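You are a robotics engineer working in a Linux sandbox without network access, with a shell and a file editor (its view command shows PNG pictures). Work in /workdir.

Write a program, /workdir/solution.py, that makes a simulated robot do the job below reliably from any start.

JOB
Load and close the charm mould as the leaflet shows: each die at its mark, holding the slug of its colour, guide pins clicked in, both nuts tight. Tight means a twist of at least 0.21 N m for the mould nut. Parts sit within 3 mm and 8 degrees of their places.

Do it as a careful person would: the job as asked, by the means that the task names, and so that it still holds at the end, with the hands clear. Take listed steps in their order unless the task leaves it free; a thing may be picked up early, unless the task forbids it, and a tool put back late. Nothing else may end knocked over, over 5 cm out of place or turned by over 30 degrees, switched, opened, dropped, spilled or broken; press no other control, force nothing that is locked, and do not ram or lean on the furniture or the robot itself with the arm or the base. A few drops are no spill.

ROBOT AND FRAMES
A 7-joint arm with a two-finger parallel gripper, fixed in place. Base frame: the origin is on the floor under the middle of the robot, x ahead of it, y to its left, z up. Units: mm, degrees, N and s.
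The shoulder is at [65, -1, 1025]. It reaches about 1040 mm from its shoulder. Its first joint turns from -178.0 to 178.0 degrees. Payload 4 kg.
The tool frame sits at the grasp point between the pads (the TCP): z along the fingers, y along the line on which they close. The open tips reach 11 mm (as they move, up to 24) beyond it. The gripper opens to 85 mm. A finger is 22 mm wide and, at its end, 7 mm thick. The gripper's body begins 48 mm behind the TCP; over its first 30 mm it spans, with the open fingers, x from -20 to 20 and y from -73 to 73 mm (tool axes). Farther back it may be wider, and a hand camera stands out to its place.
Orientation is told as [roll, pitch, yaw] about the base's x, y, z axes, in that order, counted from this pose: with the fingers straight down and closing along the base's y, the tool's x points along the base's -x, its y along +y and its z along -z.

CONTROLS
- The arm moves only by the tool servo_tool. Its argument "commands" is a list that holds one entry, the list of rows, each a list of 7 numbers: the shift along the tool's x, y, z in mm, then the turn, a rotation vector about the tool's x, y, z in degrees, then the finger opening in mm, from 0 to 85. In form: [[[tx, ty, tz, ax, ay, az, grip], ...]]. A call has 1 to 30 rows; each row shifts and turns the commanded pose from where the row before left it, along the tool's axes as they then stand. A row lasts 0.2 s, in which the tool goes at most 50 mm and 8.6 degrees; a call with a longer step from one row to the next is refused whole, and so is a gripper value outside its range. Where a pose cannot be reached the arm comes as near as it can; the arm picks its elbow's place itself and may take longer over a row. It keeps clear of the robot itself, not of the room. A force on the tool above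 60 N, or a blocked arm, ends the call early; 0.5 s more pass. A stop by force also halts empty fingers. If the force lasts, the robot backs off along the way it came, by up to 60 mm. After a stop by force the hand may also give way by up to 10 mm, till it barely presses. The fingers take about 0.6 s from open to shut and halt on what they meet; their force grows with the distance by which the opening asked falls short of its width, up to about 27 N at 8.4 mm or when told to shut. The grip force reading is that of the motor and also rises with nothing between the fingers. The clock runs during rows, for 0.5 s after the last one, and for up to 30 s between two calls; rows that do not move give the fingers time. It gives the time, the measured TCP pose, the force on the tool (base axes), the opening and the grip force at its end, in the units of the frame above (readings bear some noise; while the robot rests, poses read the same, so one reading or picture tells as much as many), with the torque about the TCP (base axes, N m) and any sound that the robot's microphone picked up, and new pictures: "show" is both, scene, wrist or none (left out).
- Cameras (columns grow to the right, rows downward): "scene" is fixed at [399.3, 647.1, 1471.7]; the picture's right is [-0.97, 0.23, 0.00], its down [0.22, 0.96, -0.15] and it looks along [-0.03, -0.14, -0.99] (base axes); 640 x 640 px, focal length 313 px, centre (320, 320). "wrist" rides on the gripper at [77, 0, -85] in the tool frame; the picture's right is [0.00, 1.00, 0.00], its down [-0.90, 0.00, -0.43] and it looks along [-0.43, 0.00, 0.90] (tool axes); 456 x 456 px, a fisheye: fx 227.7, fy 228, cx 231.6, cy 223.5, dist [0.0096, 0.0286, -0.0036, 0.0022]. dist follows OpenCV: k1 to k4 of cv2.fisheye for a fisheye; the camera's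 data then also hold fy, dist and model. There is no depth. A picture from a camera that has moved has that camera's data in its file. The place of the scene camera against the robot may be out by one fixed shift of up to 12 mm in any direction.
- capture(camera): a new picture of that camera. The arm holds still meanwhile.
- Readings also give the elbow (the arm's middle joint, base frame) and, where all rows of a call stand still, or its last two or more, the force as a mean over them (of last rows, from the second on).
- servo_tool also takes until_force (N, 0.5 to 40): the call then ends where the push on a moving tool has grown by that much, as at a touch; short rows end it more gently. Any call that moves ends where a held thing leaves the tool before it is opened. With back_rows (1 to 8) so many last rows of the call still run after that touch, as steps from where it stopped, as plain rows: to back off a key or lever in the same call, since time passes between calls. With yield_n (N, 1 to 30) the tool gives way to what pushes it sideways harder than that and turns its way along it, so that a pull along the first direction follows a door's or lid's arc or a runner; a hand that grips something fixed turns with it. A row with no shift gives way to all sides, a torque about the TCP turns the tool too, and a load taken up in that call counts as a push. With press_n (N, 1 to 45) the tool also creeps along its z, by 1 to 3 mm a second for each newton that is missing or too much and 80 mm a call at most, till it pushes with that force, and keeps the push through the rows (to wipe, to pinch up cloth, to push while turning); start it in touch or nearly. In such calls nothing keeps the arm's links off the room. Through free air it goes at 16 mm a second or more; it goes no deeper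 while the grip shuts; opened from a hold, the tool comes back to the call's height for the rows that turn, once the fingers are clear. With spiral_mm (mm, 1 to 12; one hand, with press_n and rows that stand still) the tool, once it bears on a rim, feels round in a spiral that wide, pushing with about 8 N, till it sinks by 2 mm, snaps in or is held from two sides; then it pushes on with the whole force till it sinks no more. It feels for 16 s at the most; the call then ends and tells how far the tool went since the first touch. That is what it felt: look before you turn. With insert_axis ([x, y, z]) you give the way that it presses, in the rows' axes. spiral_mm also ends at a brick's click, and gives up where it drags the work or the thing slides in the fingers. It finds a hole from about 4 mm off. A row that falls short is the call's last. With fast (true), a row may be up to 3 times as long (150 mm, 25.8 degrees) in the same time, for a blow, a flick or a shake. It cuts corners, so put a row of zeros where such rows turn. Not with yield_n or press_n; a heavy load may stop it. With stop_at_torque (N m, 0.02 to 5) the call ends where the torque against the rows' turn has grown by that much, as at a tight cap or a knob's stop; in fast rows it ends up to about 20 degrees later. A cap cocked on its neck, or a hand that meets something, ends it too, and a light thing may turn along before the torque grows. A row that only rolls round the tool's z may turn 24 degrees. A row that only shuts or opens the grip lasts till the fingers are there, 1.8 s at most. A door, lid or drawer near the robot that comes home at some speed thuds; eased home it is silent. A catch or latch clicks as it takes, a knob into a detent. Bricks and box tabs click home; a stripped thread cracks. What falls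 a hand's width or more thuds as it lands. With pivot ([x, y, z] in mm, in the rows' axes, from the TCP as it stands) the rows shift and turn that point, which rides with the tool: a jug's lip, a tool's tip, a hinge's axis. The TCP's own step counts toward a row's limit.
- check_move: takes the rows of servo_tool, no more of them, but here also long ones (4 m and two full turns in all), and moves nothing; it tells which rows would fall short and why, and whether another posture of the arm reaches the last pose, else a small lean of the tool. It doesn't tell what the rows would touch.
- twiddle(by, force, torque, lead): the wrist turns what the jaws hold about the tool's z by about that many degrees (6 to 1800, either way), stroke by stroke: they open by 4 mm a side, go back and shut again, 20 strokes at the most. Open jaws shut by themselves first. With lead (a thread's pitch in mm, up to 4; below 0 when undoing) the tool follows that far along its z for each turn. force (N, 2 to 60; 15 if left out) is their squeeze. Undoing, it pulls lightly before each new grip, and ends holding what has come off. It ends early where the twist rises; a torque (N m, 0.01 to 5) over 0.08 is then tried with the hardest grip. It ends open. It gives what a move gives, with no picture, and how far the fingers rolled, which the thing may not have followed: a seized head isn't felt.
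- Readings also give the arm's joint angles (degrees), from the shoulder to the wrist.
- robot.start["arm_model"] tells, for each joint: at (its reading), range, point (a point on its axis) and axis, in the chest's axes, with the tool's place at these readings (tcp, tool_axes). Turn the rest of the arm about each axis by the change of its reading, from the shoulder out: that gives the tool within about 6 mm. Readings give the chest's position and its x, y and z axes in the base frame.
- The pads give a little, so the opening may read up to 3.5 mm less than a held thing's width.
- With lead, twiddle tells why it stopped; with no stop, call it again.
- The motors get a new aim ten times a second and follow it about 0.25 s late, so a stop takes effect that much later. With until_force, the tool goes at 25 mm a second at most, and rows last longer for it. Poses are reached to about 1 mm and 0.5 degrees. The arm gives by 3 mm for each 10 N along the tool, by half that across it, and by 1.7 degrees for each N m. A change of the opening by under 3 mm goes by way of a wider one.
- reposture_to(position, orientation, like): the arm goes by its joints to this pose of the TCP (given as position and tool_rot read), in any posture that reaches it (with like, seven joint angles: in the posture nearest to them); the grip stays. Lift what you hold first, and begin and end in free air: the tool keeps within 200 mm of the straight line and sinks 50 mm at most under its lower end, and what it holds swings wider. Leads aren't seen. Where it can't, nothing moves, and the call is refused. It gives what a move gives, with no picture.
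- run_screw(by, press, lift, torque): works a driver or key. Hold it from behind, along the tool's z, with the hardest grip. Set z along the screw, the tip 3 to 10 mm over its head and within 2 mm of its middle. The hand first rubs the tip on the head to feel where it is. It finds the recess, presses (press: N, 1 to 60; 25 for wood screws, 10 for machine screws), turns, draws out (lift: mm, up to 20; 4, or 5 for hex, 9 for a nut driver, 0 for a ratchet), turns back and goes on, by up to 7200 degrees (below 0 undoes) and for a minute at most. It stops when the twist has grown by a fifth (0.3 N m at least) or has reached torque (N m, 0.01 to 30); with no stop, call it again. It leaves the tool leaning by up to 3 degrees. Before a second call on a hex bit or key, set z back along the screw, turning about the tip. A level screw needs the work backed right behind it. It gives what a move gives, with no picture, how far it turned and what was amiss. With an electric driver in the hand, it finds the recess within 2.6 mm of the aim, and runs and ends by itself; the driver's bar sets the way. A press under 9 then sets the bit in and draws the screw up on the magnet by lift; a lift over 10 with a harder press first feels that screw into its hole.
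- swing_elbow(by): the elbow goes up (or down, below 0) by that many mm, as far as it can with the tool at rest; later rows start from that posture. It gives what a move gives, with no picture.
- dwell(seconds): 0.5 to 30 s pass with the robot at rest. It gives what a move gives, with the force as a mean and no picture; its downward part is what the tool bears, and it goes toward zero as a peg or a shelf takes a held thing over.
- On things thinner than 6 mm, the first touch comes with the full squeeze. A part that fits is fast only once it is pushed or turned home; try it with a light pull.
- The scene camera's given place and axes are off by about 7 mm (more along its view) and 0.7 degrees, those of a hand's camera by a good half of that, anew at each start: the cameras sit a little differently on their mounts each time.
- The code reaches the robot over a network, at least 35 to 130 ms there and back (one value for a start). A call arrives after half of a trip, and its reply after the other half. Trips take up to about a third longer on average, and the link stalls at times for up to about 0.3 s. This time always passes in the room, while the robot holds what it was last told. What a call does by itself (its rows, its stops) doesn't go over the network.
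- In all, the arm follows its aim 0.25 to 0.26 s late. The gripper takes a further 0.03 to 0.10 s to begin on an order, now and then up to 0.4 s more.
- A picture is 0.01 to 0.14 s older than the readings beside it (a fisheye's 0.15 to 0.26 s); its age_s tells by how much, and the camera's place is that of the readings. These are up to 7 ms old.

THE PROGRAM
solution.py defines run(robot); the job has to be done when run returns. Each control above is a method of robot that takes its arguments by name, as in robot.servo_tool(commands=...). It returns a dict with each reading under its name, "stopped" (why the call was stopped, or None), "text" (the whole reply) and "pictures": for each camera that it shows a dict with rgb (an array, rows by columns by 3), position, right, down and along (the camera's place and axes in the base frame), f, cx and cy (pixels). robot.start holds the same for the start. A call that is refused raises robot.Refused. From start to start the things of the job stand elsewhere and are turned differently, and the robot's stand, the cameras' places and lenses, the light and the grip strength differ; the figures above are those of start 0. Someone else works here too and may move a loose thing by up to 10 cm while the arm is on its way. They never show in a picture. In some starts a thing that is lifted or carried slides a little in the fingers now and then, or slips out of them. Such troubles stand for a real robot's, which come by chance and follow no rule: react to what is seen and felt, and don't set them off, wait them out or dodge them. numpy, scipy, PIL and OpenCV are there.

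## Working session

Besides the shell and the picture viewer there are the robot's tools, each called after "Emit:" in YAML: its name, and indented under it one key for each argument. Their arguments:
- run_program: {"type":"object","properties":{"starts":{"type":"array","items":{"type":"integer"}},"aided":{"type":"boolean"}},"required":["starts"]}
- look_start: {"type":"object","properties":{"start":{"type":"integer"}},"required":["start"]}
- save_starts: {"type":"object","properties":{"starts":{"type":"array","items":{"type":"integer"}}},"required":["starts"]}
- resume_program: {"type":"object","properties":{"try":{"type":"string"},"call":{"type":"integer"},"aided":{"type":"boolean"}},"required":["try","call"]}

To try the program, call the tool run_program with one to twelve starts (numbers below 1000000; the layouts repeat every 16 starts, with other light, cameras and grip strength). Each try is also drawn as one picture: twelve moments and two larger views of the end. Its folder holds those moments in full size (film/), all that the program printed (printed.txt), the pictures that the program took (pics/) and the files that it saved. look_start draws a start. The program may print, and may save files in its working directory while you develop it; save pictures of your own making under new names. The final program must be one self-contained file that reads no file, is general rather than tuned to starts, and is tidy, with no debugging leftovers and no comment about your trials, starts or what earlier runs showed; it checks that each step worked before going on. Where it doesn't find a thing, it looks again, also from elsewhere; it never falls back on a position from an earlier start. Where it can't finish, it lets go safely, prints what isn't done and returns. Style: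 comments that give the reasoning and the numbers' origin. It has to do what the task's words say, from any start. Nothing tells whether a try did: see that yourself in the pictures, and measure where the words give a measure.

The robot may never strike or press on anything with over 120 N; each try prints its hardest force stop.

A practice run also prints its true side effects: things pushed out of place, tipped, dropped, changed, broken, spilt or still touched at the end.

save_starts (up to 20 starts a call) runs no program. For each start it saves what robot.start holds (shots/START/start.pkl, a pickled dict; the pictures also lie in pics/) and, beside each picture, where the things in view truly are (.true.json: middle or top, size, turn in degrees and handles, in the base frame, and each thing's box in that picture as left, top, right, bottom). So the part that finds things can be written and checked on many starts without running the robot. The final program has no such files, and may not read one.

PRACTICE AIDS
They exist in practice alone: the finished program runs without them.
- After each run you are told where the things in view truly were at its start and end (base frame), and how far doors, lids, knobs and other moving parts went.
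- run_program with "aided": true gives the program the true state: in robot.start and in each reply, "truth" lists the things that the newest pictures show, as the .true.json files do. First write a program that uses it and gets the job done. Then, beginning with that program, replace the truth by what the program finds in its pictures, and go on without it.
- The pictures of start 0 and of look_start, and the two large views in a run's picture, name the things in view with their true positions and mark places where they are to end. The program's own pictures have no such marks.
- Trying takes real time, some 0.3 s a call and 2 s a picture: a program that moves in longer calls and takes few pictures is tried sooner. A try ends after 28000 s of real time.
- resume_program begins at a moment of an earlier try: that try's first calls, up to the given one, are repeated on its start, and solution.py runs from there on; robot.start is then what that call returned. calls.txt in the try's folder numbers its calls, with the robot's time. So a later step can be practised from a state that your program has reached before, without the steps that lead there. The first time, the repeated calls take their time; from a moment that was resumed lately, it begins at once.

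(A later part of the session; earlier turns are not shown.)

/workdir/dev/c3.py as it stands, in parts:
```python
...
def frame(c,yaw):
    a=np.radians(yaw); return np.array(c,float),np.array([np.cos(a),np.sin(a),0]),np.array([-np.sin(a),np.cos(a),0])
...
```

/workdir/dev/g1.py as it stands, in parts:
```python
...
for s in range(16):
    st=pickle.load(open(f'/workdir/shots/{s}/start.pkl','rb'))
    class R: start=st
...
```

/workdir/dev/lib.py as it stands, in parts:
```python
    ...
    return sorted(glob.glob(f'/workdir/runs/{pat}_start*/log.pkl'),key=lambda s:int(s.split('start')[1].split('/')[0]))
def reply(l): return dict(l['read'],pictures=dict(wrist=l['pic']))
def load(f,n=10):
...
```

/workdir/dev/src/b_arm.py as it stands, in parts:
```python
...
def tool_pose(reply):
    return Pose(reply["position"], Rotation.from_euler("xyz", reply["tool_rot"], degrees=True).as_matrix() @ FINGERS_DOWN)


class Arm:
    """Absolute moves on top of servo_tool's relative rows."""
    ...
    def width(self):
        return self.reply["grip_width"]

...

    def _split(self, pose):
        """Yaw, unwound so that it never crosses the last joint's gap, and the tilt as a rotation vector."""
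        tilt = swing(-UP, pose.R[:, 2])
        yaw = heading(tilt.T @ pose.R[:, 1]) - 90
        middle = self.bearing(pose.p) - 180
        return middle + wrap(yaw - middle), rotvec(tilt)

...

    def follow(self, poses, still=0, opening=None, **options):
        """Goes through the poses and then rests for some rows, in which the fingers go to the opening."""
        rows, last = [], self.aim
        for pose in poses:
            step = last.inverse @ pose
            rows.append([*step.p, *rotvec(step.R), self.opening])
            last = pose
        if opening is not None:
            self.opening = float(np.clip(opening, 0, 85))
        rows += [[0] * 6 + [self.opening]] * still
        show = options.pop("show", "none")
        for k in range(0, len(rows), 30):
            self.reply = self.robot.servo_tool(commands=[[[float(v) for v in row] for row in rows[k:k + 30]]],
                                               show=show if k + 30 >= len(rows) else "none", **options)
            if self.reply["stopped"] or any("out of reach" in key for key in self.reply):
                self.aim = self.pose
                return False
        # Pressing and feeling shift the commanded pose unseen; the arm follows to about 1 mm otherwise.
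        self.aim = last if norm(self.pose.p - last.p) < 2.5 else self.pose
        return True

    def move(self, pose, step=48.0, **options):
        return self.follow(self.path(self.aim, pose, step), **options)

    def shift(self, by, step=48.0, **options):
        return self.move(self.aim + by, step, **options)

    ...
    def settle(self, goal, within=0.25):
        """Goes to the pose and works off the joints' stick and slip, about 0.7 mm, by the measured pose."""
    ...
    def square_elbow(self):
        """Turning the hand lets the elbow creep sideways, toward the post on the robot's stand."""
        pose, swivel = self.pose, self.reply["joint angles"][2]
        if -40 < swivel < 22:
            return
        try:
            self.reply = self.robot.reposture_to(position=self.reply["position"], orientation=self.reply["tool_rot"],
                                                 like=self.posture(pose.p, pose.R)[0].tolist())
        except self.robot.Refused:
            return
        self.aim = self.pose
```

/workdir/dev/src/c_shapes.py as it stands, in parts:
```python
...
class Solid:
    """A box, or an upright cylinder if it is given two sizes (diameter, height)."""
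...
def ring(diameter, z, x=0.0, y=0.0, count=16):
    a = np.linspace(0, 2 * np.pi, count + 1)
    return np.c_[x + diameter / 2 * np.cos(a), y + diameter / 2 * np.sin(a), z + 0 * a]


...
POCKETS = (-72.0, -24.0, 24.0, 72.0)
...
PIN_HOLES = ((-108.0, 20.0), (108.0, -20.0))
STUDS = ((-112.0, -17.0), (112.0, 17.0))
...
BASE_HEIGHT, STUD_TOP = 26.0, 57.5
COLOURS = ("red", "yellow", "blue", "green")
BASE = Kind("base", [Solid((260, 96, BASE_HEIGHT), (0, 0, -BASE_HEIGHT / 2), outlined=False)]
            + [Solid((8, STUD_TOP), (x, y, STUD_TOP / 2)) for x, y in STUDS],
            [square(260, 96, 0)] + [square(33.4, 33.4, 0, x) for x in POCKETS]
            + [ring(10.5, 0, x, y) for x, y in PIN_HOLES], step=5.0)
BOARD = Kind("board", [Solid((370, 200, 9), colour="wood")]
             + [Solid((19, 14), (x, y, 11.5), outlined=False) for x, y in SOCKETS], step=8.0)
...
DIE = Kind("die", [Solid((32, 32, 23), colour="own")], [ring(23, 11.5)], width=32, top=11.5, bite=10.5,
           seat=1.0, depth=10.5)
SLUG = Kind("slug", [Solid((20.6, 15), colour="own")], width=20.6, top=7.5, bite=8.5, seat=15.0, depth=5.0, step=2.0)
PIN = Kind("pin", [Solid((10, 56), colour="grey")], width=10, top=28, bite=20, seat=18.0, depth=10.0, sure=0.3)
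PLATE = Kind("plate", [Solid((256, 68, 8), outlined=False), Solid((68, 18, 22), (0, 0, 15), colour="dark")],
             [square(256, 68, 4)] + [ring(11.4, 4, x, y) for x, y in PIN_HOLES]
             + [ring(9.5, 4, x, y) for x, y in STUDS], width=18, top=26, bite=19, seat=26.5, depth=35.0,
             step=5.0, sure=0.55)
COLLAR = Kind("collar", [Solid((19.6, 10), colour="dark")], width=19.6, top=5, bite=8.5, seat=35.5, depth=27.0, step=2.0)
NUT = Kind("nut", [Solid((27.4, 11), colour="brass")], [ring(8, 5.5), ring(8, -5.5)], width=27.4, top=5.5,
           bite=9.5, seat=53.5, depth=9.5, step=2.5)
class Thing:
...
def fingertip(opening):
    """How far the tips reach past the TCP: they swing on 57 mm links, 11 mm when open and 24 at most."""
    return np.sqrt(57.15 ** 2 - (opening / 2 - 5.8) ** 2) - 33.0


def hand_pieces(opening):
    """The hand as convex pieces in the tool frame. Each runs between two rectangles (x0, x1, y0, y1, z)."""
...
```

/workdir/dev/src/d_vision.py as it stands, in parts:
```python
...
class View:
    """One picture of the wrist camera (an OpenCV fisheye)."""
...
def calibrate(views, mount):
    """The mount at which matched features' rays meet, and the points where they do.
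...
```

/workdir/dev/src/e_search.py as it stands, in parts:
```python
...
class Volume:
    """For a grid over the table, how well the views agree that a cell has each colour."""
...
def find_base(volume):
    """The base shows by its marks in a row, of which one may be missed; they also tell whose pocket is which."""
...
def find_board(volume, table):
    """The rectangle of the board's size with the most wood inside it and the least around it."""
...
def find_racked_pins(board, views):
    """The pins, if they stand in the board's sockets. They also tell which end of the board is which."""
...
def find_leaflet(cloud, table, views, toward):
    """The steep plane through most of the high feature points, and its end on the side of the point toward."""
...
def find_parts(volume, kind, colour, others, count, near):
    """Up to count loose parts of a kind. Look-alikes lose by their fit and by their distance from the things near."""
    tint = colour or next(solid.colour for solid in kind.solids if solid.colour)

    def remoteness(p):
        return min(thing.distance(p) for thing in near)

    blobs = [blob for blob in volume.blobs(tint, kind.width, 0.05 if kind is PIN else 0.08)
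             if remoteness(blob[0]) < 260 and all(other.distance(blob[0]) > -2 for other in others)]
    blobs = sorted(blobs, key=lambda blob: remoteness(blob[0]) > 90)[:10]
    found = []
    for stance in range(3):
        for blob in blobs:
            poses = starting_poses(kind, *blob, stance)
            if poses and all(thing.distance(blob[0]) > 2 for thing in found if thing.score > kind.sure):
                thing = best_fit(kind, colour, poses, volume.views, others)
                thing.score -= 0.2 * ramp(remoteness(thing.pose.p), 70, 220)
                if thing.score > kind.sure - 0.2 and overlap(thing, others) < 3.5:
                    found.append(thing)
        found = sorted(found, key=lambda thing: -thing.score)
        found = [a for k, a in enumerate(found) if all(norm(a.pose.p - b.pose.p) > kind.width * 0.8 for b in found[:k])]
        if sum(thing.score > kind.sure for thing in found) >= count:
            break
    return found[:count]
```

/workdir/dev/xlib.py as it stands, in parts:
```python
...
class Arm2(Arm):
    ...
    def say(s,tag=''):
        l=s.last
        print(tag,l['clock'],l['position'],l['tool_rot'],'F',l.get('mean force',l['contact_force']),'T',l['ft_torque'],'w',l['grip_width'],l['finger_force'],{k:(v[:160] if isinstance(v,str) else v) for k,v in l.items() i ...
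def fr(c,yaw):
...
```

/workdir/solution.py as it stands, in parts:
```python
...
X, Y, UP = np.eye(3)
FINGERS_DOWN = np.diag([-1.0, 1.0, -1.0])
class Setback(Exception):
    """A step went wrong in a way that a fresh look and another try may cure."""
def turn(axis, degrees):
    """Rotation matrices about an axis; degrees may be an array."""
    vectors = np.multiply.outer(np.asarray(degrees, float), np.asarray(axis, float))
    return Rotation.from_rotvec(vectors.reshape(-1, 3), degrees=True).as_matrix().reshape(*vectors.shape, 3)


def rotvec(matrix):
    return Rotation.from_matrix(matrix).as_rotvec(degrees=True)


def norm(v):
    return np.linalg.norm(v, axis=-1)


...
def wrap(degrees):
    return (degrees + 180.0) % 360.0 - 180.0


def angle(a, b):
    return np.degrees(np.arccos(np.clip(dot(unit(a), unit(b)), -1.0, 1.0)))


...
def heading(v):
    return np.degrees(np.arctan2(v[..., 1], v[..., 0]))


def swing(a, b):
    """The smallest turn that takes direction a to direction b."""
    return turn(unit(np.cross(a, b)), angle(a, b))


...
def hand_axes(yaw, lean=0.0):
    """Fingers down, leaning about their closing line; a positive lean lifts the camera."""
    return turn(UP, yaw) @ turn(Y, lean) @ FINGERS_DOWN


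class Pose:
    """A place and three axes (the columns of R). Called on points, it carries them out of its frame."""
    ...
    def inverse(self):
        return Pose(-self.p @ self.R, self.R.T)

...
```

```bash
cd /workdir/dev; python3 - <<'E'
p='src/c_shapes.py'; s=open(p).read()
s=s.replace('''[Solid((10, 56), colour="grey")], width=10''','''[Solid((10, 56))], [ring(9.4, 28), ring(9.4, -28)], width=10''').replace("depth=10.0, sure=0.3","depth=10.0,\n           sure=0.5")
open(p,'w').write(s)
p='src/e_search.py'; s=open(p).read()
s=s.replace("next(solid.colour for solid in kind.solids if solid.colour)",'''kind.solids[-1].colour or "grey"''')
open(p,'w').write(s)
E
cat > src/f_plan.py <<'E'
# ----------------------------------------------------------------------------------------- planning

CRUISE = 60.0   # hand and load travel at least this far over the table: above any loose part


class Relief:
    """The heights of all that stands on the table, on a 1 mm grid, widened by a few sideways gaps.

    A hand that clears it at a pose also clears it on the way straight down to that pose.
    """

    GAPS = (1, 2, 4, 7, 12)
    COSTS = np.array([np.inf, 8.0, 2.5, 0.6, 0.15, 0.0])
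    CORNER, SIZE = np.array([-1100, -1100]), 2200

    def __init__(self, things, table):
        self.table = table
        heights = np.full((self.SIZE, self.SIZE), table, np.float32)
        for thing in things:
            skin = thing.pose(thing.kind.skin)
            np.maximum.at(heights, self._cells(skin), skin[:, 2].astype(np.float32))
        self.levels = []
        for more in np.diff(np.r_[0, self.GAPS]):
            heights = cv2.dilate(heights, cv2.getStructuringElement(cv2.MORPH_ELLIPSE, (2 * more + 1, 2 * more + 1)))
            self.levels.append(heights)

    def _cells(self, points):
        cells = np.clip(points[..., :2] - self.CORNER + 0.5, 0, self.SIZE - 1).astype(int)
        return cells[..., 0], cells[..., 1]

    def headroom(self, points, level):
        return (points[..., 2] - self.levels[level][self._cells(points)]).min(-1)

    def crowding(self, points):
        """A cost that grows as the gap round the points shrinks, infinite where they would touch."""
        cells, level = self._cells(points), 0
        while level < len(self.GAPS) and (points[:, 2] - self.levels[level][cells]).min() > 0.4:
            level += 1
        return self.COSTS[level]

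    def rise(self, points):
        """How far the points must go up to be moved about freely."""
        return max(self.table + CRUISE - points[:, 2].min(), 14 - self.headroom(points, -1), 0.0)


@functools.cache
def hand_points(*openings):
    """Points on the hand's surface at these openings: close on the fingers, wider and 4 mm out elsewhere."""
    points = []
    for k, piece in enumerate(hand_pieces(max(openings)) + hand_pieces(min(openings))[-4::2]):
        finger = piece[..., 2].max() > 0
        piece = piece + (0 if finger else 4) * np.sign(piece - piece.mean((0, 1, 2)))
        edges = [norm(np.diff(piece, axis=axis)).max() for axis in range(3)]
        ticks = [np.linspace(0, 1, int(edge / (2.5 if finger else 7)) + 2) for edge in edges]
        grid = np.einsum("ai,bj,ck,ijkx->abcx", *[np.c_[1 - t, t] for t in ticks], piece, optimize=True)
        shell = np.ones(grid.shape[:3], bool)
        shell[1:-1, 1:-1, 1:-1] = False
        points.append(grid[shell])
    return np.vstack(points)


def pose_cost(arm, relief, pose, points):
    """What speaks against a tool pose: strain on the arm, there and on the way in, a slant, and crowding."""
    slant = angle(pose.R[:, 2], -UP)
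    if slant > 85:
        return np.inf
    cost = arm.strain(pose.p, pose.R) + (slant / 40) ** 2
    if np.isfinite(cost):
        cost += relief.crowding(pose(points))
    if np.isfinite(cost):
        cost += arm.strain(pose.p + UP * 70, pose.R)
    return float(cost)


def alike(kind, pose, flips=False):
    """The poses in which a thing of this kind fills the same space."""
    step = 15 if kind.round else 90 if kind is DIE else 180
    sides = (0, 180) if flips and kind.round else (0,)
    return [pose @ Pose((0, 0, 0), turn(X, side) @ turn(UP, yaw)) for side in sides for yaw in range(0, 360, step)]


def grips(kind, leans):
    """Tool poses in a thing's frame that close along its y, each with a cost for how little the pads cover."""
    tip = fingertip(kind.width)
    half = 4.0 if kind.round else 10.0
    strip = np.stack(np.meshgrid(np.linspace(-half, half, 9), 0, kind.top - np.linspace(0, kind.bite, 12)), -1).reshape(-1, 3)
    for lean in leans:
        R = hand_axes(0, lean)
        side = 1 if lean <= 0 else -1
        low_corner = R @ [11 * side, 0, tip]
        # Leaning, the pad's low corner has to come nearer to the thing's axis for the pad to cover that.
        places = {11} if lean == 0 else {5, 8} if abs(lean) < 40 else {-3, -1, 2}
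        for aside, bite in itertools.product(places, (kind.bite, 0.75 * kind.bite)):
            grip = Pose([-aside * side, 0, kind.top - bite] - low_corner, R)
            local = grip.inverse(strip)
            cover = np.mean((np.abs(local[:, 0]) <= 11.01) & (local[:, 2] <= tip + 0.01))
            if cover > 0.3:
                yield grip, 4 * (1 - cover) ** 2 + (1 - cover)


def plan_move(arm, relief, thing, seats):
    """The cheapest way to take the thing to one of the seats, given with their costs: (its pose, grip, seat)."""
    kind = thing.kind
    poses = alike(kind, thing.pose, flips=True)
    taking, leaving = hand_points(kind.width, kind.width + 11), hand_points(kind.width, kind.width + 7)
    present = arm.unwound_yaw(arm.aim)
    for leans in ((0, 12, -12, 22, -22, 33, -33), (45, -45, 60, -60, 70, -70, 80, -80)):
        best = (np.inf, None)
        for grip, weakness in grips(kind, leans):
            picks, places = [pose @ grip for pose in poses], [seat @ grip for seat, _ in seats]
            pick_costs = np.array([pose_cost(arm, relief, pose, taking) for pose in picks])
            if weakness + pick_costs.min() >= best[0]:
                continue
            place_costs = np.array([pose_cost(arm, relief, pose, leaving) + cost for pose, (_, cost) in zip(places, seats)])
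            pick_yaws, place_yaws = (np.array([arm.unwound_yaw(pose) for pose in side]) for side in (picks, places))
            costs = (weakness + (pick_costs + np.abs(pick_yaws - present) / 500)[:, None] + place_costs
                     + np.abs(pick_yaws[:, None] - place_yaws) / 400)
            i, j = np.unravel_index(costs.argmin(), costs.shape)
            if costs[i, j] < best[0]:
                best = (costs[i, j], (i, grip, j))
        if best[1]:
            i, grip, j = best[1]
            return poses[i], grip, seats[j][0]
    raise Setback(f"no room to grip the {thing}")


def plan_route(arm, relief, points, goal, hub):
    """Poses that carry the points of hand and load to above the goal, as low as is safe.

    The hand turns on the way, or else at one end or over the hub, whichever keeps it lowest.
    """
    start, best = arm.aim, (np.inf, None)
    hub = np.array([*hub[:2], max(start.p[2], goal.p[2])])
    for stops in ([], [Pose(start.p, goal.R)], [Pose(goal.p, start.R)], [Pose(hub, start.R), Pose(hub, goal.R)]):
        ends = [start, *stops, goal]
        poses = [start] + [pose for a, b in zip(ends, ends[1:]) for pose in arm.path(a, b, step=18, degrees=4)]
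        rises = ndimage.maximum_filter1d([relief.rise(pose(points)) for pose in poses], 5)
        poses = [pose + UP * rise for pose, rise in zip(poses, rises)]
        strain = arm.strain(np.array([pose.p for pose in poses]), np.array([pose.R for pose in poses])).max()
        cost = len(poses) + max(pose.p[2] for pose in poses) / 2 + 10 * strain
        if cost < best[0]:
            best = (cost, poses[:-1:2] + poses[-1:])
    if best[1] is None:
        raise Setback("no clear way there")
    return best[1]


E
python3 - <<'E'
p='/workdir/dev/src/b_arm.py'; s=open(p).read()
a=s.index("    def _split("); b=s.index("    def follow(")
s=s[:a]+'''    def unwound_yaw(self, pose):
        """The hand's yaw, counted so that it never jumps across the last joint's gap."""
        yaw = heading(swing(pose.R[:, 2], -UP) @ pose.R[:, 1]) - 90
        middle = self.bearing(pose.p) - 180
        return middle + wrap(yaw - middle)

    def path(self, start, end, step=48.0, degrees=8.2):
        """Poses along the straight line, spaced within a row's limits of 50 mm and 8.6 degrees."""
        yaw0, yaw1 = self.unwound_yaw(start), self.unwound_yaw(end)
        tilt0, tilt1 = (rotvec(swing(-UP, pose.R[:, 2])) for pose in (start, end))
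        for count in itertools.count(max(int(np.ceil(norm(end.p - start.p) / step)), int(abs(yaw1 - yaw0) / 2 / degrees), 1)):
            share = np.linspace(0, 1, count + 1)
            axes = Rotation.from_rotvec(tilt0 + share[:, None] * (tilt1 - tilt0), degrees=True).as_matrix() \\
                @ hand_axes(yaw0 + share * (yaw1 - yaw0))
            if norm(rotvec(axes[1:] @ axes[:-1].transpose(0, 2, 1))).max() <= degrees:
                return [Pose(start.p + s * (end.p - start.p), R) for s, R in zip(share[1:], axes[1:])]

'''+s[b:]
open(p,'w').write(s)
E
cat > src/g_bench.py <<'E'
# -------------------------------------------------------------------------------------------- bench

# First views, all with the fingertips above the leaflet: the TCP's bearing and distance from the shoulder, the
# hand's yaw from that bearing, its lean, and a further tilt outward. Varied yaws and leans are what calibrates
# the camera; the first three lie close together so that the leaflet's print can be matched between them.
OVERVIEW = ((88, 560, -50, 0, 30), (83, 560, -45, 0, 30), (78, 560, -40, 0, 30), (45, 520, -45, -20, 0),
            (55, 560, -120, 0, 0), (50, 580, -190, 22, 0), (25, 500, -260, 0, 0))
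OVERVIEW_HEIGHT = 1095.0
KIT = ([(PLATE, None, 1)] + [(kind, colour, 1) for kind in (DIE, SLUG) for colour in COLOURS]
       + [(NUT, None, 2), (COLLAR, None, 2)])


class Bench:
    """What is known of the table, and the moves that look at it and get about over it."""

    def __init__(self, robot):
        self.arm = Arm(robot)
        picture = robot.start["pictures"]["wrist"]
        axes = np.array([picture[key] for key in ("right", "down", "along")]).T
        self.mount = Pose((np.array(picture["position"]) - robot.start["position"]) @ axes)
        self.table = self.base = self.board = self.leaflet = None
        self.parts = []
        self.held = self.in_hand = None

    def things(self, without=None):
        return [thing for thing in (self.base, self.board, self.leaflet, *self.parts)
                if thing and thing is not without and thing is not self.held]

    def relief(self, without=None):
        return Relief(self.things(without), self.table)

    def look(self):
        """A picture is up to 0.26 s old and the arm as much behind its aim, so it rests first."""
        self.arm.follow([], still=1, show="wrist")
        view = View(self.arm.reply, self.mount)
        if self.held:
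            self.held.pose = view.tool @ self.in_hand
        return view

    def travel(self, goal, opening=None):
        """Up, across and down to the goal, or to as near above it as is roomy."""
        arm = self.arm
        relief, points = self.relief(), hand_points(round(arm.width), round(opening or arm.width))[::3]
        if self.held:
            points = np.vstack([points, self.in_hand(self.held.kind.skin[::5])])
        route = plan_route(arm, relief, points, goal, self.board.pose.p)
        self.check(arm.move(route[0], step=25))
        arm.square_elbow()
        if opening is not None:
            arm.opening = opening
        self.check(arm.follow([pose for a, b in zip([arm.aim] + route[1:], route[1:]) for pose in arm.path(a, b)], still=1))

    def check(self, went):
        if not went:
            raise Setback(f"the arm was stopped: {self.arm.reply['stopped'] or 'out of reach'}")

    def view_of(self, target, offset, yaw=None):
        """Looks at the target from about the offset, with the hand beside the line of sight."""
        arm, relief, points = self.arm, self.relief(), hand_points(round(self.arm.width))[::3]
        lens = arm.pose.inverse(View(self.robot_start, self.mount).camera.p) if False else LENS
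        yaw = arm.unwound_yaw(arm.aim) if yaw is None else arm.bearing(target) + yaw
        best = (np.inf, None)
        for way, lean in itertools.product(range(0, 360, 20), (-25, 0, 25)):
            R = hand_axes(way, lean)
            pose = Pose(target + offset - R @ lens, R)
            rise = relief.rise(pose(points))
            pose += UP * rise
            # The fingers hide the picture from 30 degrees off the tool's axis on; it is sharpest at 25.
            cost = (arm.strain(pose.p, R) + (angle(-offset, R @ [-0.1, 0, 1]) / 25) ** 2 + rise / 20
                    + abs(arm.unwound_yaw(pose) - yaw) / 80)
            best = min(best, (cost, pose), key=lambda option: option[0])
        if best[1] is None:
            raise Setback("no place to look from")
        self.travel(best[1])
        return self.look()

    def overview(self):
        arm, replies = self.arm, []
        arm.opening = 6.0
        self.check(arm.move(Pose([*arm.aim.p[:2], max(arm.aim.p[2], OVERVIEW_HEIGHT)], arm.aim.R)))
        for bearing, distance, yaw, lean, tilt in OVERVIEW:
            p = arm.shoulder + distance * turn(UP, bearing) @ X
            R = turn(turn(UP, bearing + 20) @ -Y, tilt) @ hand_axes(bearing + yaw, lean)
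            arm.square_elbow()
            arm.move(Pose([*p[:2], OVERVIEW_HEIGHT], R), still=2, show="wrist")
            if arm.reply["pictures"]:
                replies.append(arm.reply)
        return replies

    def survey(self):
        arm = self.arm
        replies = self.overview()
        self.mount, cloud = calibrate([View(reply, self.mount) for reply in replies], self.mount)
        views = [View(reply, self.mount) for reply in replies]
        heights = cloud[:, 2]
        self.table = np.percentile(heights[np.abs(heights - np.median(heights)) < 45], 20)
        volume = Volume(views, arm.shoulder[:2] - 150, arm.shoulder[:2] + 880, self.table)
        self.base = find_base(volume)
        if not self.base:
            raise Setback("the mould base is not to be seen")
        self.table = self.base.pose.p[2] - BASE_HEIGHT
        self.board = find_board(volume, self.table)
        if not self.board:
            raise Setback("the board with the parts is not to be seen")
        self.leaflet = find_leaflet(cloud, self.table, views, self.base.pose.p)

        # Closer views, round the board and over the base, from about 210 mm up.
        board = self.board.pose
        outward = board.R[:, 1] * np.sign(board.R[:, 1] @ (board.p - arm.shoulder))
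        left = np.cross(UP, outward)
        for along_board, across, yaw in ((-140, -70, -260), (-130, 50, -190), (0, -80, -120), (20, 50, -180),
                                         (150, -80, -260), (170, 40, -150)):
            self.view_of(board.p + left * along_board + outward * (across / 3 - 20), UP * 215 + outward * across * 0.8, yaw)
            replies.append(arm.reply)
        self.view_of(self.base.pose.p, UP * 200, -100)
        replies.append(arm.reply)
        self.mount, cloud = calibrate([View(reply, self.mount) for reply in replies], self.mount)
        views = [View(reply, self.mount) for reply in replies]
        self.take_stock(views)

    def take_stock(self, views):
        fit(self.base, views, tilt=(0.3, 0.3, 3), reaches=(4, 3, 2))
        self.table = self.base.pose.p[2] - BASE_HEIGHT
        self.board.pose.p[2] = self.table + 4.5
        fit(self.board, views, shift=(9, 9, 0.1), tilt=(0.05, 0.05, 3))
        self.parts = find_racked_pins(self.board, views)
        middles = np.array([self.base.pose.p[:2], self.board.pose.p[:2]])
        volume = Volume(views[3:], middles.min(0) - 300, middles.max(0) + 300, self.table)
        for kind, colour, count in KIT:
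            self.parts += find_parts(volume, kind, colour, self.things(), count, (self.base, self.board))


LENS = np.array([77.0, 0.0, -85.0])
E
cat > src/h_job.py <<'E'
# ---------------------------------------------------------------------------------------------- job

class Job(Bench):
    def fetch(self, thing, seats):
        """Takes the thing in a grip that also suits one of the seats, and returns that seat in the base's frame."""
        arm, kind = self.arm, thing.kind
        thing.pose, grip, seat = plan_move(arm, self.relief(thing), thing, [(self.base.pose @ seat, cost) for seat, cost in seats])
        self.travel(thing.pose @ grip + UP * 45, opening=kind.width + 11)
        before = thing.pose
        if fit(thing, [self.look()], self.things(), shift=(3, 3, 0.2), tilt=(0.5, 0.5, 4), reaches=(5, 3, 2)) < kind.sure - 0.15:
            thing.pose = before
            raise Setback(f"the {thing} is not where it was")
        goal = thing.pose @ grip
        arm.settle(goal + UP * (kind.bite + 12), within=0.5)
        self.check(arm.shift(UP * (goal.p - arm.pose.p), until_force=5, still=1))
        arm.grip(0)
        if not -3.5 < arm.width - kind.width < 2.5:
            raise Setback(f"the jaws did not close on the {thing}")
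        # The pads centre and square what they hold.
        self.held, self.in_hand = thing, Pose(arm.pose.inverse(thing.pose.p) * [1, 0, 1], grip.R.T)
        self.check(arm.shift(UP * 24, step=8))
        return self.base.pose.inverse @ seat

    def aim_at(self, seat):
        """Measures the base and the held thing in one picture, so that the camera's errors cancel."""
        thing = self.held
        view = self.look()
        fit(thing, [view], frame=view.tool.R, shift=(1.5, 0.3, 1), tilt=(0.2, 2, 0.2), reaches=(5, 3, 2))
        self.in_hand = view.tool.inverse @ thing.pose
        if fit(self.base, [view], self.things() + [thing], shift=(3, 3, 0.1), tilt=(0.05, 0.05, 1), reaches=(4, 2, 2)) < 0.4:
            raise Setback("the base is not where it was")
        return self.base.pose @ seat @ self.in_hand.inverse

    def insert(self, seat):
        arm, thing = self.arm, self.held
        kind = thing.kind
        self.travel(self.base.pose @ seat @ self.in_hand.inverse + UP * (kind.depth + 12))
        goal = self.aim_at(seat)
        arm.move(goal + UP * (kind.depth + 10), step=20)
        goal = self.aim_at(seat)
        arm.settle(goal + UP * (kind.depth + 3))
        arm.shift(-UP * (kind.depth + 6), step=4, until_force=4)
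        down = list(arm.aim.R.T @ -self.base.pose.R[:, 2])
        if (arm.pose.p - goal.p)[2] > 0.6 * kind.depth:
            arm.follow([], still=3, press_n=6, spiral_mm=3, insert_axis=down)
            arm.aim = arm.pose
        if kind is PIN or (arm.pose.p - goal.p)[2] > 2:
            arm.shift(UP * (goal.p - arm.pose.p - 4), step=2, until_force=10)
        self.short = (arm.pose.p - goal.p)[2]
        arm.grip(kind.width + 7)
        self.held, thing.pose = None, self.base.pose @ seat
        arm.shift(UP * (kind.bite + 25), step=15)
        view = self.look()
        fit(self.base, [view], self.things(), shift=(3, 3, 0.1), tilt=(0.05, 0.05, 1), reaches=(4, 2, 2))
        thing.pose = self.base.pose @ seat
        fit(thing, [view], self.things(), shift=(0.5, 0.5, 3), tilt=(3, 3, 3), reaches=(4, 3, 2))
        self.off = (self.base.pose @ seat).inverse @ thing.pose
        thing.pose = self.base.pose @ seat

    def install(self, thing, x, y):
        seat = Pose((x, y, thing.kind.seat))
        self.insert(self.fetch(thing, [(pose, 0.0) for pose in alike(thing.kind, seat)]))

    def plan_strokes(self, nut):
        """The grip and the span of yaws that turn the nut farthest in a stroke, at its top and at its seat."""
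        relief, points = self.relief(nut), hand_points(NUT.width, NUT.width + 8)
        best = (0.0, None)
        for grip, weakness in grips(NUT, (0, 12, -12, 22, -22, 33, -33, 40, -40)):
            middle = self.arm.bearing(nut.pose.p) - 180
            yaws = middle + np.arange(-160, 161, 8)
            costs = np.array([max(pose_cost(self.arm, relief, Pose(self.base.pose([*nut.stud, z]), turn(UP, yaw)) @ grip, points)
                                  for z in (NUT.seat, NUT_HOME)) for yaw in yaws])
            runs, count = ndimage.label(costs < 4.5)
            for k in range(1, count + 1):
                span = yaws[runs == k]
                if len(span) > 25:
                    first = np.convolve(costs[runs == k], np.ones(25), "valid").argmin()
                    span = span[first:first + 25]
                merit = np.sqrt(np.ptp(span)) / (1 + weakness + 0.2 * costs[np.isin(yaws, span)].mean())
                if merit > best[0]:
                    best = (merit, (grip, span[::-1]))
        if not best[1]:
            raise Setback("no room to turn the nut")
        return best[1]

    def tighten(self, nut):
        arm = self.arm
        grip, yaws = self.plan_strokes(nut)
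        centre = nut.pose.p.copy()
        self.travel(Pose(centre, turn(UP, yaws[0])) @ grip + UP * 30, opening=NUT.width + 8)
        arm.settle(Pose(centre, turn(UP, yaws[0])) @ grip + UP * 14)
        self.check(arm.shift(-UP * 14, until_force=5))
        centre = (arm.aim @ grip.inverse).p
        pivot = list(grip.inverse.p)
        floor = self.base.pose([0, 0, NUT_HOME])[2]
        stops = 0
        for stroke in range(60):
            arm.opening = 0.0
            arm.follow([], still=1)
            done = arm.follow([Pose(centre, turn(UP, yaw)) @ grip for yaw in yaws[1:]], still=2, stop_at_torque=0.3)
            turned = wrap(yaws[0] - arm.unwound_yaw(Pose(centre, arm.pose.R)) - 120) + 120
            centre[2] = max(centre[2] - 1.25 * turned / 360, floor)
            if done:
                centre[:2] += 0.1 * np.array(arm.reply["mean force"])[:2]
            else:
                stops += 1
                arm.follow([], still=3)
            arm.grip(NUT.width + 8)
            if stops >= 3:
                break
            now = yaws[0] - turned
            arm.follow([Pose(centre, turn(UP, yaw)) @ grip for yaw in np.linspace(now, yaws[0], int(abs(turned) / 8) + 2)[1:]])
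        nut.pose.p[2] = floor
        arm.shift(UP * 35, step=15)
        self.look()

    def work(self):
        self.survey()
        find = lambda kind, colour=None: [thing for thing in self.parts if thing.kind is kind and thing.colour == colour]
        for kind in (DIE, SLUG):
            for colour, x in zip(self.base.marks, POCKETS):
                self.install(find(kind, colour)[0], x, 0)
        for pin, (x, y) in zip(find(PIN), PIN_HOLES):
            self.install(pin, x, y)
        self.install(find(PLATE)[0], 0, 0)
        for kind in (COLLAR, NUT):
            for thing, stud in zip(find(kind), STUDS):
                self.install(thing, *stud)
                thing.stud = stud
        for nut in find(NUT):
            self.tighten(nut)


NUT_HOME = 46.0


def run(robot):
    Job(robot).work()
E
cat > hook.py <<'E'


# ======== DEV HOOK
import pickle as _pk, time as _tm, traceback as _tb
np.set_printoptions(precision=2, suppress=True, linewidth=200)
_LOG = []; _TXT = open('dbg.txt', 'w'); _TRUTH = []
def say(*a):
    print(*[round(float(x), 2) if isinstance(x, (float, np.floating)) else x for x in a], file=_TXT, flush=True)
def _note(T):
    for t in T or []:
        if t['name'] not in ('mould base', 'pressure plate') and 'die' not in t['name']:
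            c = [o for o in _TRUTH if o['name'] == t['name'] and norm(np.array(o['centre']) - t['centre']) < 12]
        else: c = [o for o in _TRUTH if o['name'] == t['name']]
        for o in c: _TRUTH.remove(o)
        _TRUTH.append(t)
def thing_of(t):
    n = t['name']; c = np.array(t['centre'], float); R = turn(UP, t['yaw'])
    if 'die' in n: return Thing(DIE, Pose(c, R), dict(h='red', s='yellow', f='blue', b='green')[n[0]])
    if 'base' in n: return Thing(BASE, Pose(c - [0, 0, 16], R))
    if 'plate' in n: return Thing(PLATE, Pose(c - [0, 0, 11], R))
    for k, K in (('slug', SLUG), ('pin', PIN), ('collar', COLLAR), ('nut', NUT)):
        if k in n: return Thing(K, Pose(c, R))
def terr(th):
    T = _LAST[0] if _LAST[0] else []
    c = [(thing_of(t), t) for t in T]; c = [(o, t) for o, t in c if o and o.kind is th.kind and (th.kind is not DIE or o.colour == th.colour)]
    if not c: return '-'
    o, t = min(c, key=lambda o: norm(o[0].pose.p - th.pose.p))
    return f"err{(th.pose.p - o.pose.p).round(1)} tilt {angle(th.pose.R[:,2],UP):.0f}/{t['tilt']}" + (f" yaw{wrap(4*(heading(th.pose.R[:,0])-t['yaw']))/4:.1f}" if not th.kind.round else '')
_LAST = [None]
class _Spy:
    def __init__(s, r): s.r = r; s.start = r.start; s.Refused = r.Refused; _note(r.start.get('truth')); _LOG.append(dict(call='start', reply=r.start))
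    def __getattr__(s, name):
        def f(**k):
            r = getattr(s.r, name)(**k)
            if r.get('pictures'): _note(r.get('truth')); _LAST[0] = r.get('truth')
            _LOG.append(dict(call=name, args=k, reply={a: b for a, b in r.items() if a != 'arm_model' and (a != 'truth' or r.get('pictures'))}))
            o = {a: b for a, b in k.items() if a not in ('commands', 'show', 'like', 'position', 'orientation', 'insert_axis')}
            x = {a: (b[:70] if isinstance(b, str) else b) for a, b in r.items() if a not in ('clock', 'position', 'tool_rot', 'contact_force', 'ft_torque', 'grip_width', 'finger_force', 'stopped', 'text', 'pictures', 'joint angles', 'elbow', 'chest position', 'chest axes', 'truth', 'arm_model', 'mean force', "joints allow a turn about the tool's z of")}
            say(f'    [{len(_LOG)-1}]', r.get('clock'), name[:5], len(k['commands'][0]) if 'commands' in k else '', o or '', r.get('position'), r.get('tool_rot'), 'F', r.get('mean force', r.get('contact_force')), 'T', r.get('ft_torque'), 'w', r.get('grip_width'), 'j3', (r.get('joint angles') or [0]*3)[2], x or '', 'PIC' if r.get('pictures') else '')
            return r
        return f
_fit = fit
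def fit(thing, views, *a, **k):
    p0 = thing.pose; s = _fit(thing, views, *a, **k)
    if len(views) == 1 or _VERB[0]: say('  fit', thing, s, 'moved', thing.pose.p - p0.p, rotvec(thing.pose.R @ p0.R.T), terr(thing))
    return s
_VERB = [0]
def _wrap(cls, name, show=None):
    f = getattr(cls, name)
    def g(self, *a, **k):
        t = _tm.process_time(); say(f'> {name}', *[str(x) for x in a if isinstance(x, (Thing, float, int))], 'call', len(_LOG))
        try: r = f(self, *a, **k)
        except Setback as e: say(f'< {name} SETBACK', e); raise
        say(f'< {name} cpu', _tm.process_time() - t, show(self, r, *a) if show else '')
        return r
    setattr(cls, name, g)
def _state(job):
    _LOG.append(dict(call='state', mount=(job.mount.p, job.mount.R), table=job.table, things=[(t.kind.name, t.colour, t.pose.p.copy(), t.pose.R.copy(), t.score) for t in job.things()]))
E
cat > hook1.py <<'E'
_survey = Bench.survey
def survey(self):
    _survey(self); _LAST[0] = list(_TRUTH)
    say('mount', self.mount.p, rotvec(self.mount.R), 'table', self.table, 'marks', self.base.marks, 'leaflet', self.leaflet and (self.leaflet.pose.p, self.leaflet.score))
    for t in self.things(): say('  ', t, t.score, terr(t))
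    _state(self)
    TT = [t for t in map(thing_of, _TRUTH) if t and t.kind is not BASE]
    bad = [t for t in self.parts if not any(o.kind is t.kind and norm(o.pose.p - t.pose.p) < 5 for o in TT)]
    miss = [o for o in TT if not any(o.kind is t.kind and norm(o.pose.p - t.pose.p) < 5 for t in self.parts)]
    if bad or miss: print('survey bad', list(map(str, bad)), 'miss', list(map(str, miss)))
    self.parts = [t for t in self.parts if t not in bad]
    for o in miss:
        if o.kind is SLUG: o.colour = [c for c in COLOURS if not any(t.kind is SLUG and t.colour == c for t in self.parts)][0]
        self.parts.append(o)
Bench.survey = survey
_wrap(Job, 'fetch', lambda s, r, *a: f'in_hand {s.in_hand.p} lean {angle(s.arm.aim.R[:,2],-UP):.0f}')
_wrap(Job, 'insert', lambda s, r, *a: f'short {s.short:.1f} off {s.off.p} {rotvec(s.off.R)}')
_wrap(Job, 'plan_strokes', lambda s, r, *a: f'{r[0].p} lean {angle(r[0].R[:,2],-UP):.0f} {r[1][[0,-1]]}')
_wrap(Job, 'tighten')
_install = Job.install
def install(self, thing, x, y):
    try: _install(self, thing, x, y)
    except Setback as e:
        print('setback', thing, e)
        self.arm.grip(60); self.held = None; self.arm.shift(UP * 60)
        c = [t for t in map(thing_of, self.look() and _LAST[0]) if t and t.kind is thing.kind and norm(t.pose.p - thing.pose.p) < 130 and (t.kind is not DIE or t.colour == thing.colour) and all(norm(o.pose.p - t.pose.p) > 6 for o in self.things(thing))]
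        if c: thing.pose = c[0].pose; _install(self, thing, x, y)
Job.install = install
def run(robot):
    try:
        job = Job(_Spy(robot)); job.work()
    except Exception: print(_tb.format_exc()[-700:])
    _pk.dump(_LOG, open('log.pkl', 'wb'))
E
cat > build.sh <<'E'
#!/bin/bash
cd /workdir/dev; cat src/*.py "$@" > /workdir/solution.py; python3 -m py_compile /workdir/solution.py
E
chmod +x build.sh; ./build.sh hook.py hook1.py
cat > fake.py <<'E'
# kinematic stand-in to catch coding errors in planner/job code without the simulator
from lib import *
import json
def fake_robot(s):
    st=pickle.load(open(f'/workdir/shots/{s}/start.pkl','rb'))
    class R:
        start=st
        class Refused(Exception): pass
        def __init__(r): r.pose=tool_pose(st); r.w=85; r.clock=0; r.held=0
        def rep(r):
            e=Rotation.from_matrix(r.pose.R@FINGERS_DOWN).as_euler('xyz',degrees=True)
            return {'position':r.pose.p.tolist(),'tool_rot':e.tolist(),'grip_width':r.w,'stopped':None,'joint angles':[0]*7,'pictures':{},'mean force':[0,0,0],'clock':r.clock}
        def servo_tool(r,commands,**k):
            assert len(commands[0])<=30
            for row in commands[0]:
                assert norm(row[:3])<=50 and norm(row[3:6])<=8.6,row
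                r.pose=r.pose@Pose(row[:3],turn(row[3:6],1)); r.w=max(row[6],r.held if row[6]==0 else 0); r.clock+=.2
            r.clock+=.6
            return r.rep()
    return R()
E
cat > g5.py <<'E'
from fake import *
import lib
for s in map(int,sys.argv[1:]):
    r=fake_robot(s); j=Job(r)
    T=json.load(open(f'/workdir/shots/{s}/pics/000_scene.true.json'))['things']; TT=[t for t in map(thing_of,T) if t]
    j.base=[t for t in TT if t.kind is BASE][0]; j.parts=[t for t in TT if t.kind is not BASE]; j.table=780.; j.base.marks=COLOURS
    pl=[t for t in TT if t.kind is PLATE][0]; R=turn(UP,-45); c=pl.pose.p-R@[-45,60,0]; c[2]=784.5; j.board=Thing(BOARD,Pose(c,R))
    j.look=lambda:type('V',(),dict(tool=j.arm.pose))
    lib.fit=lambda *a,**k:1
    out=[]
    def inst(t,x,y):
        r.held=t.kind.width; t0=time.time()
        try:
            seat=j.fetch(t,[(p,0) for p in alike(t.kind,Pose((x,y,t.kind.seat)))]); l=angle(j.arm.aim.R[:,2],-UP); y0=j.arm.unwound_yaw(j.arm.aim)
            j.look=lambda:(setattr(j.held,'pose',j.arm.pose@j.in_hand) if j.held else None,type('V',(),dict(tool=j.arm.pose)))[1]
            j.insert(seat); out.append(f'{t.kind.name[:3]} l{l:.0f} y{y0:.0f}>{j.arm.unwound_yaw(j.arm.aim):.0f} {time.time()-t0:.0f}s')
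        except Setback as e: out.append(str(e)); j.held=None
    f=lambda K:[t for t in j.parts if t.kind is K]
    for K in (DIE,SLUG):
        for t,x in zip(f(K),POCKETS): inst(t,x,0)
    for t,h in zip(f(PIN),PIN_HOLES): inst(t,*h)
    inst(pl,0,0)
    for K in (COLLAR,NUT):
        for t,h in zip(f(K),STUDS): inst(t,*h); t.stud=h
    for t in f(NUT):
        try: g,y=j.plan_strokes(t); out.append(f'STROKE l{angle(g.R[:,2],-UP):.0f} {np.ptp(y)}')
        except Setback as e: out.append(str(e))
    print(s,round(r.clock),' | '.join(out))
E
python3 g5.py 0 & python3 g5.py 2; wait
```

```text
0 266 die l12 y-135>-135 1s | die l12 y-151>-135 0s | die l0 y-157>-135 0s | die l0 y-135>-135 0s | slu l12 y-120>-120 1s | slu l12 y-120>-120 1s | slu l0 y-120>-120 1s | slu l0 y-120>-120 1s | pin l22 y-105>-105 1s | pin l0 y-75>-75 2s | pla l0 y-45>-135 0s | col l33 y-137>-255 1s | col l0 y-145>-150 1s | nut l22 y-90>-105 1s | nut l0 y-104>-105 1s | STROKE l40 112.00000000000001 | STROKE l0 192.0
2 275 die l22 y-45>-136 1s | die l12 y-57>-136 0s | die l0 y-145>-136 0s | die l0 y-129>-136 0s | slu l22 y-176>-136 1s | slu l12 y-124>-121 1s | slu l12 y-120>-121 1s | slu l0 y-120>-121 1s | pin l22 y-105>-106 2s | pin l0 y-75>-76 2s | pla l12 y-45>-136 0s | col l22 y-72>-106 2s | col l0 y-136>-136 1s | nut l22 y-105>-106 2s | nut l0 y-100>-106 1s | STROKE l40 96.0 | STROKE l0 192.0
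```

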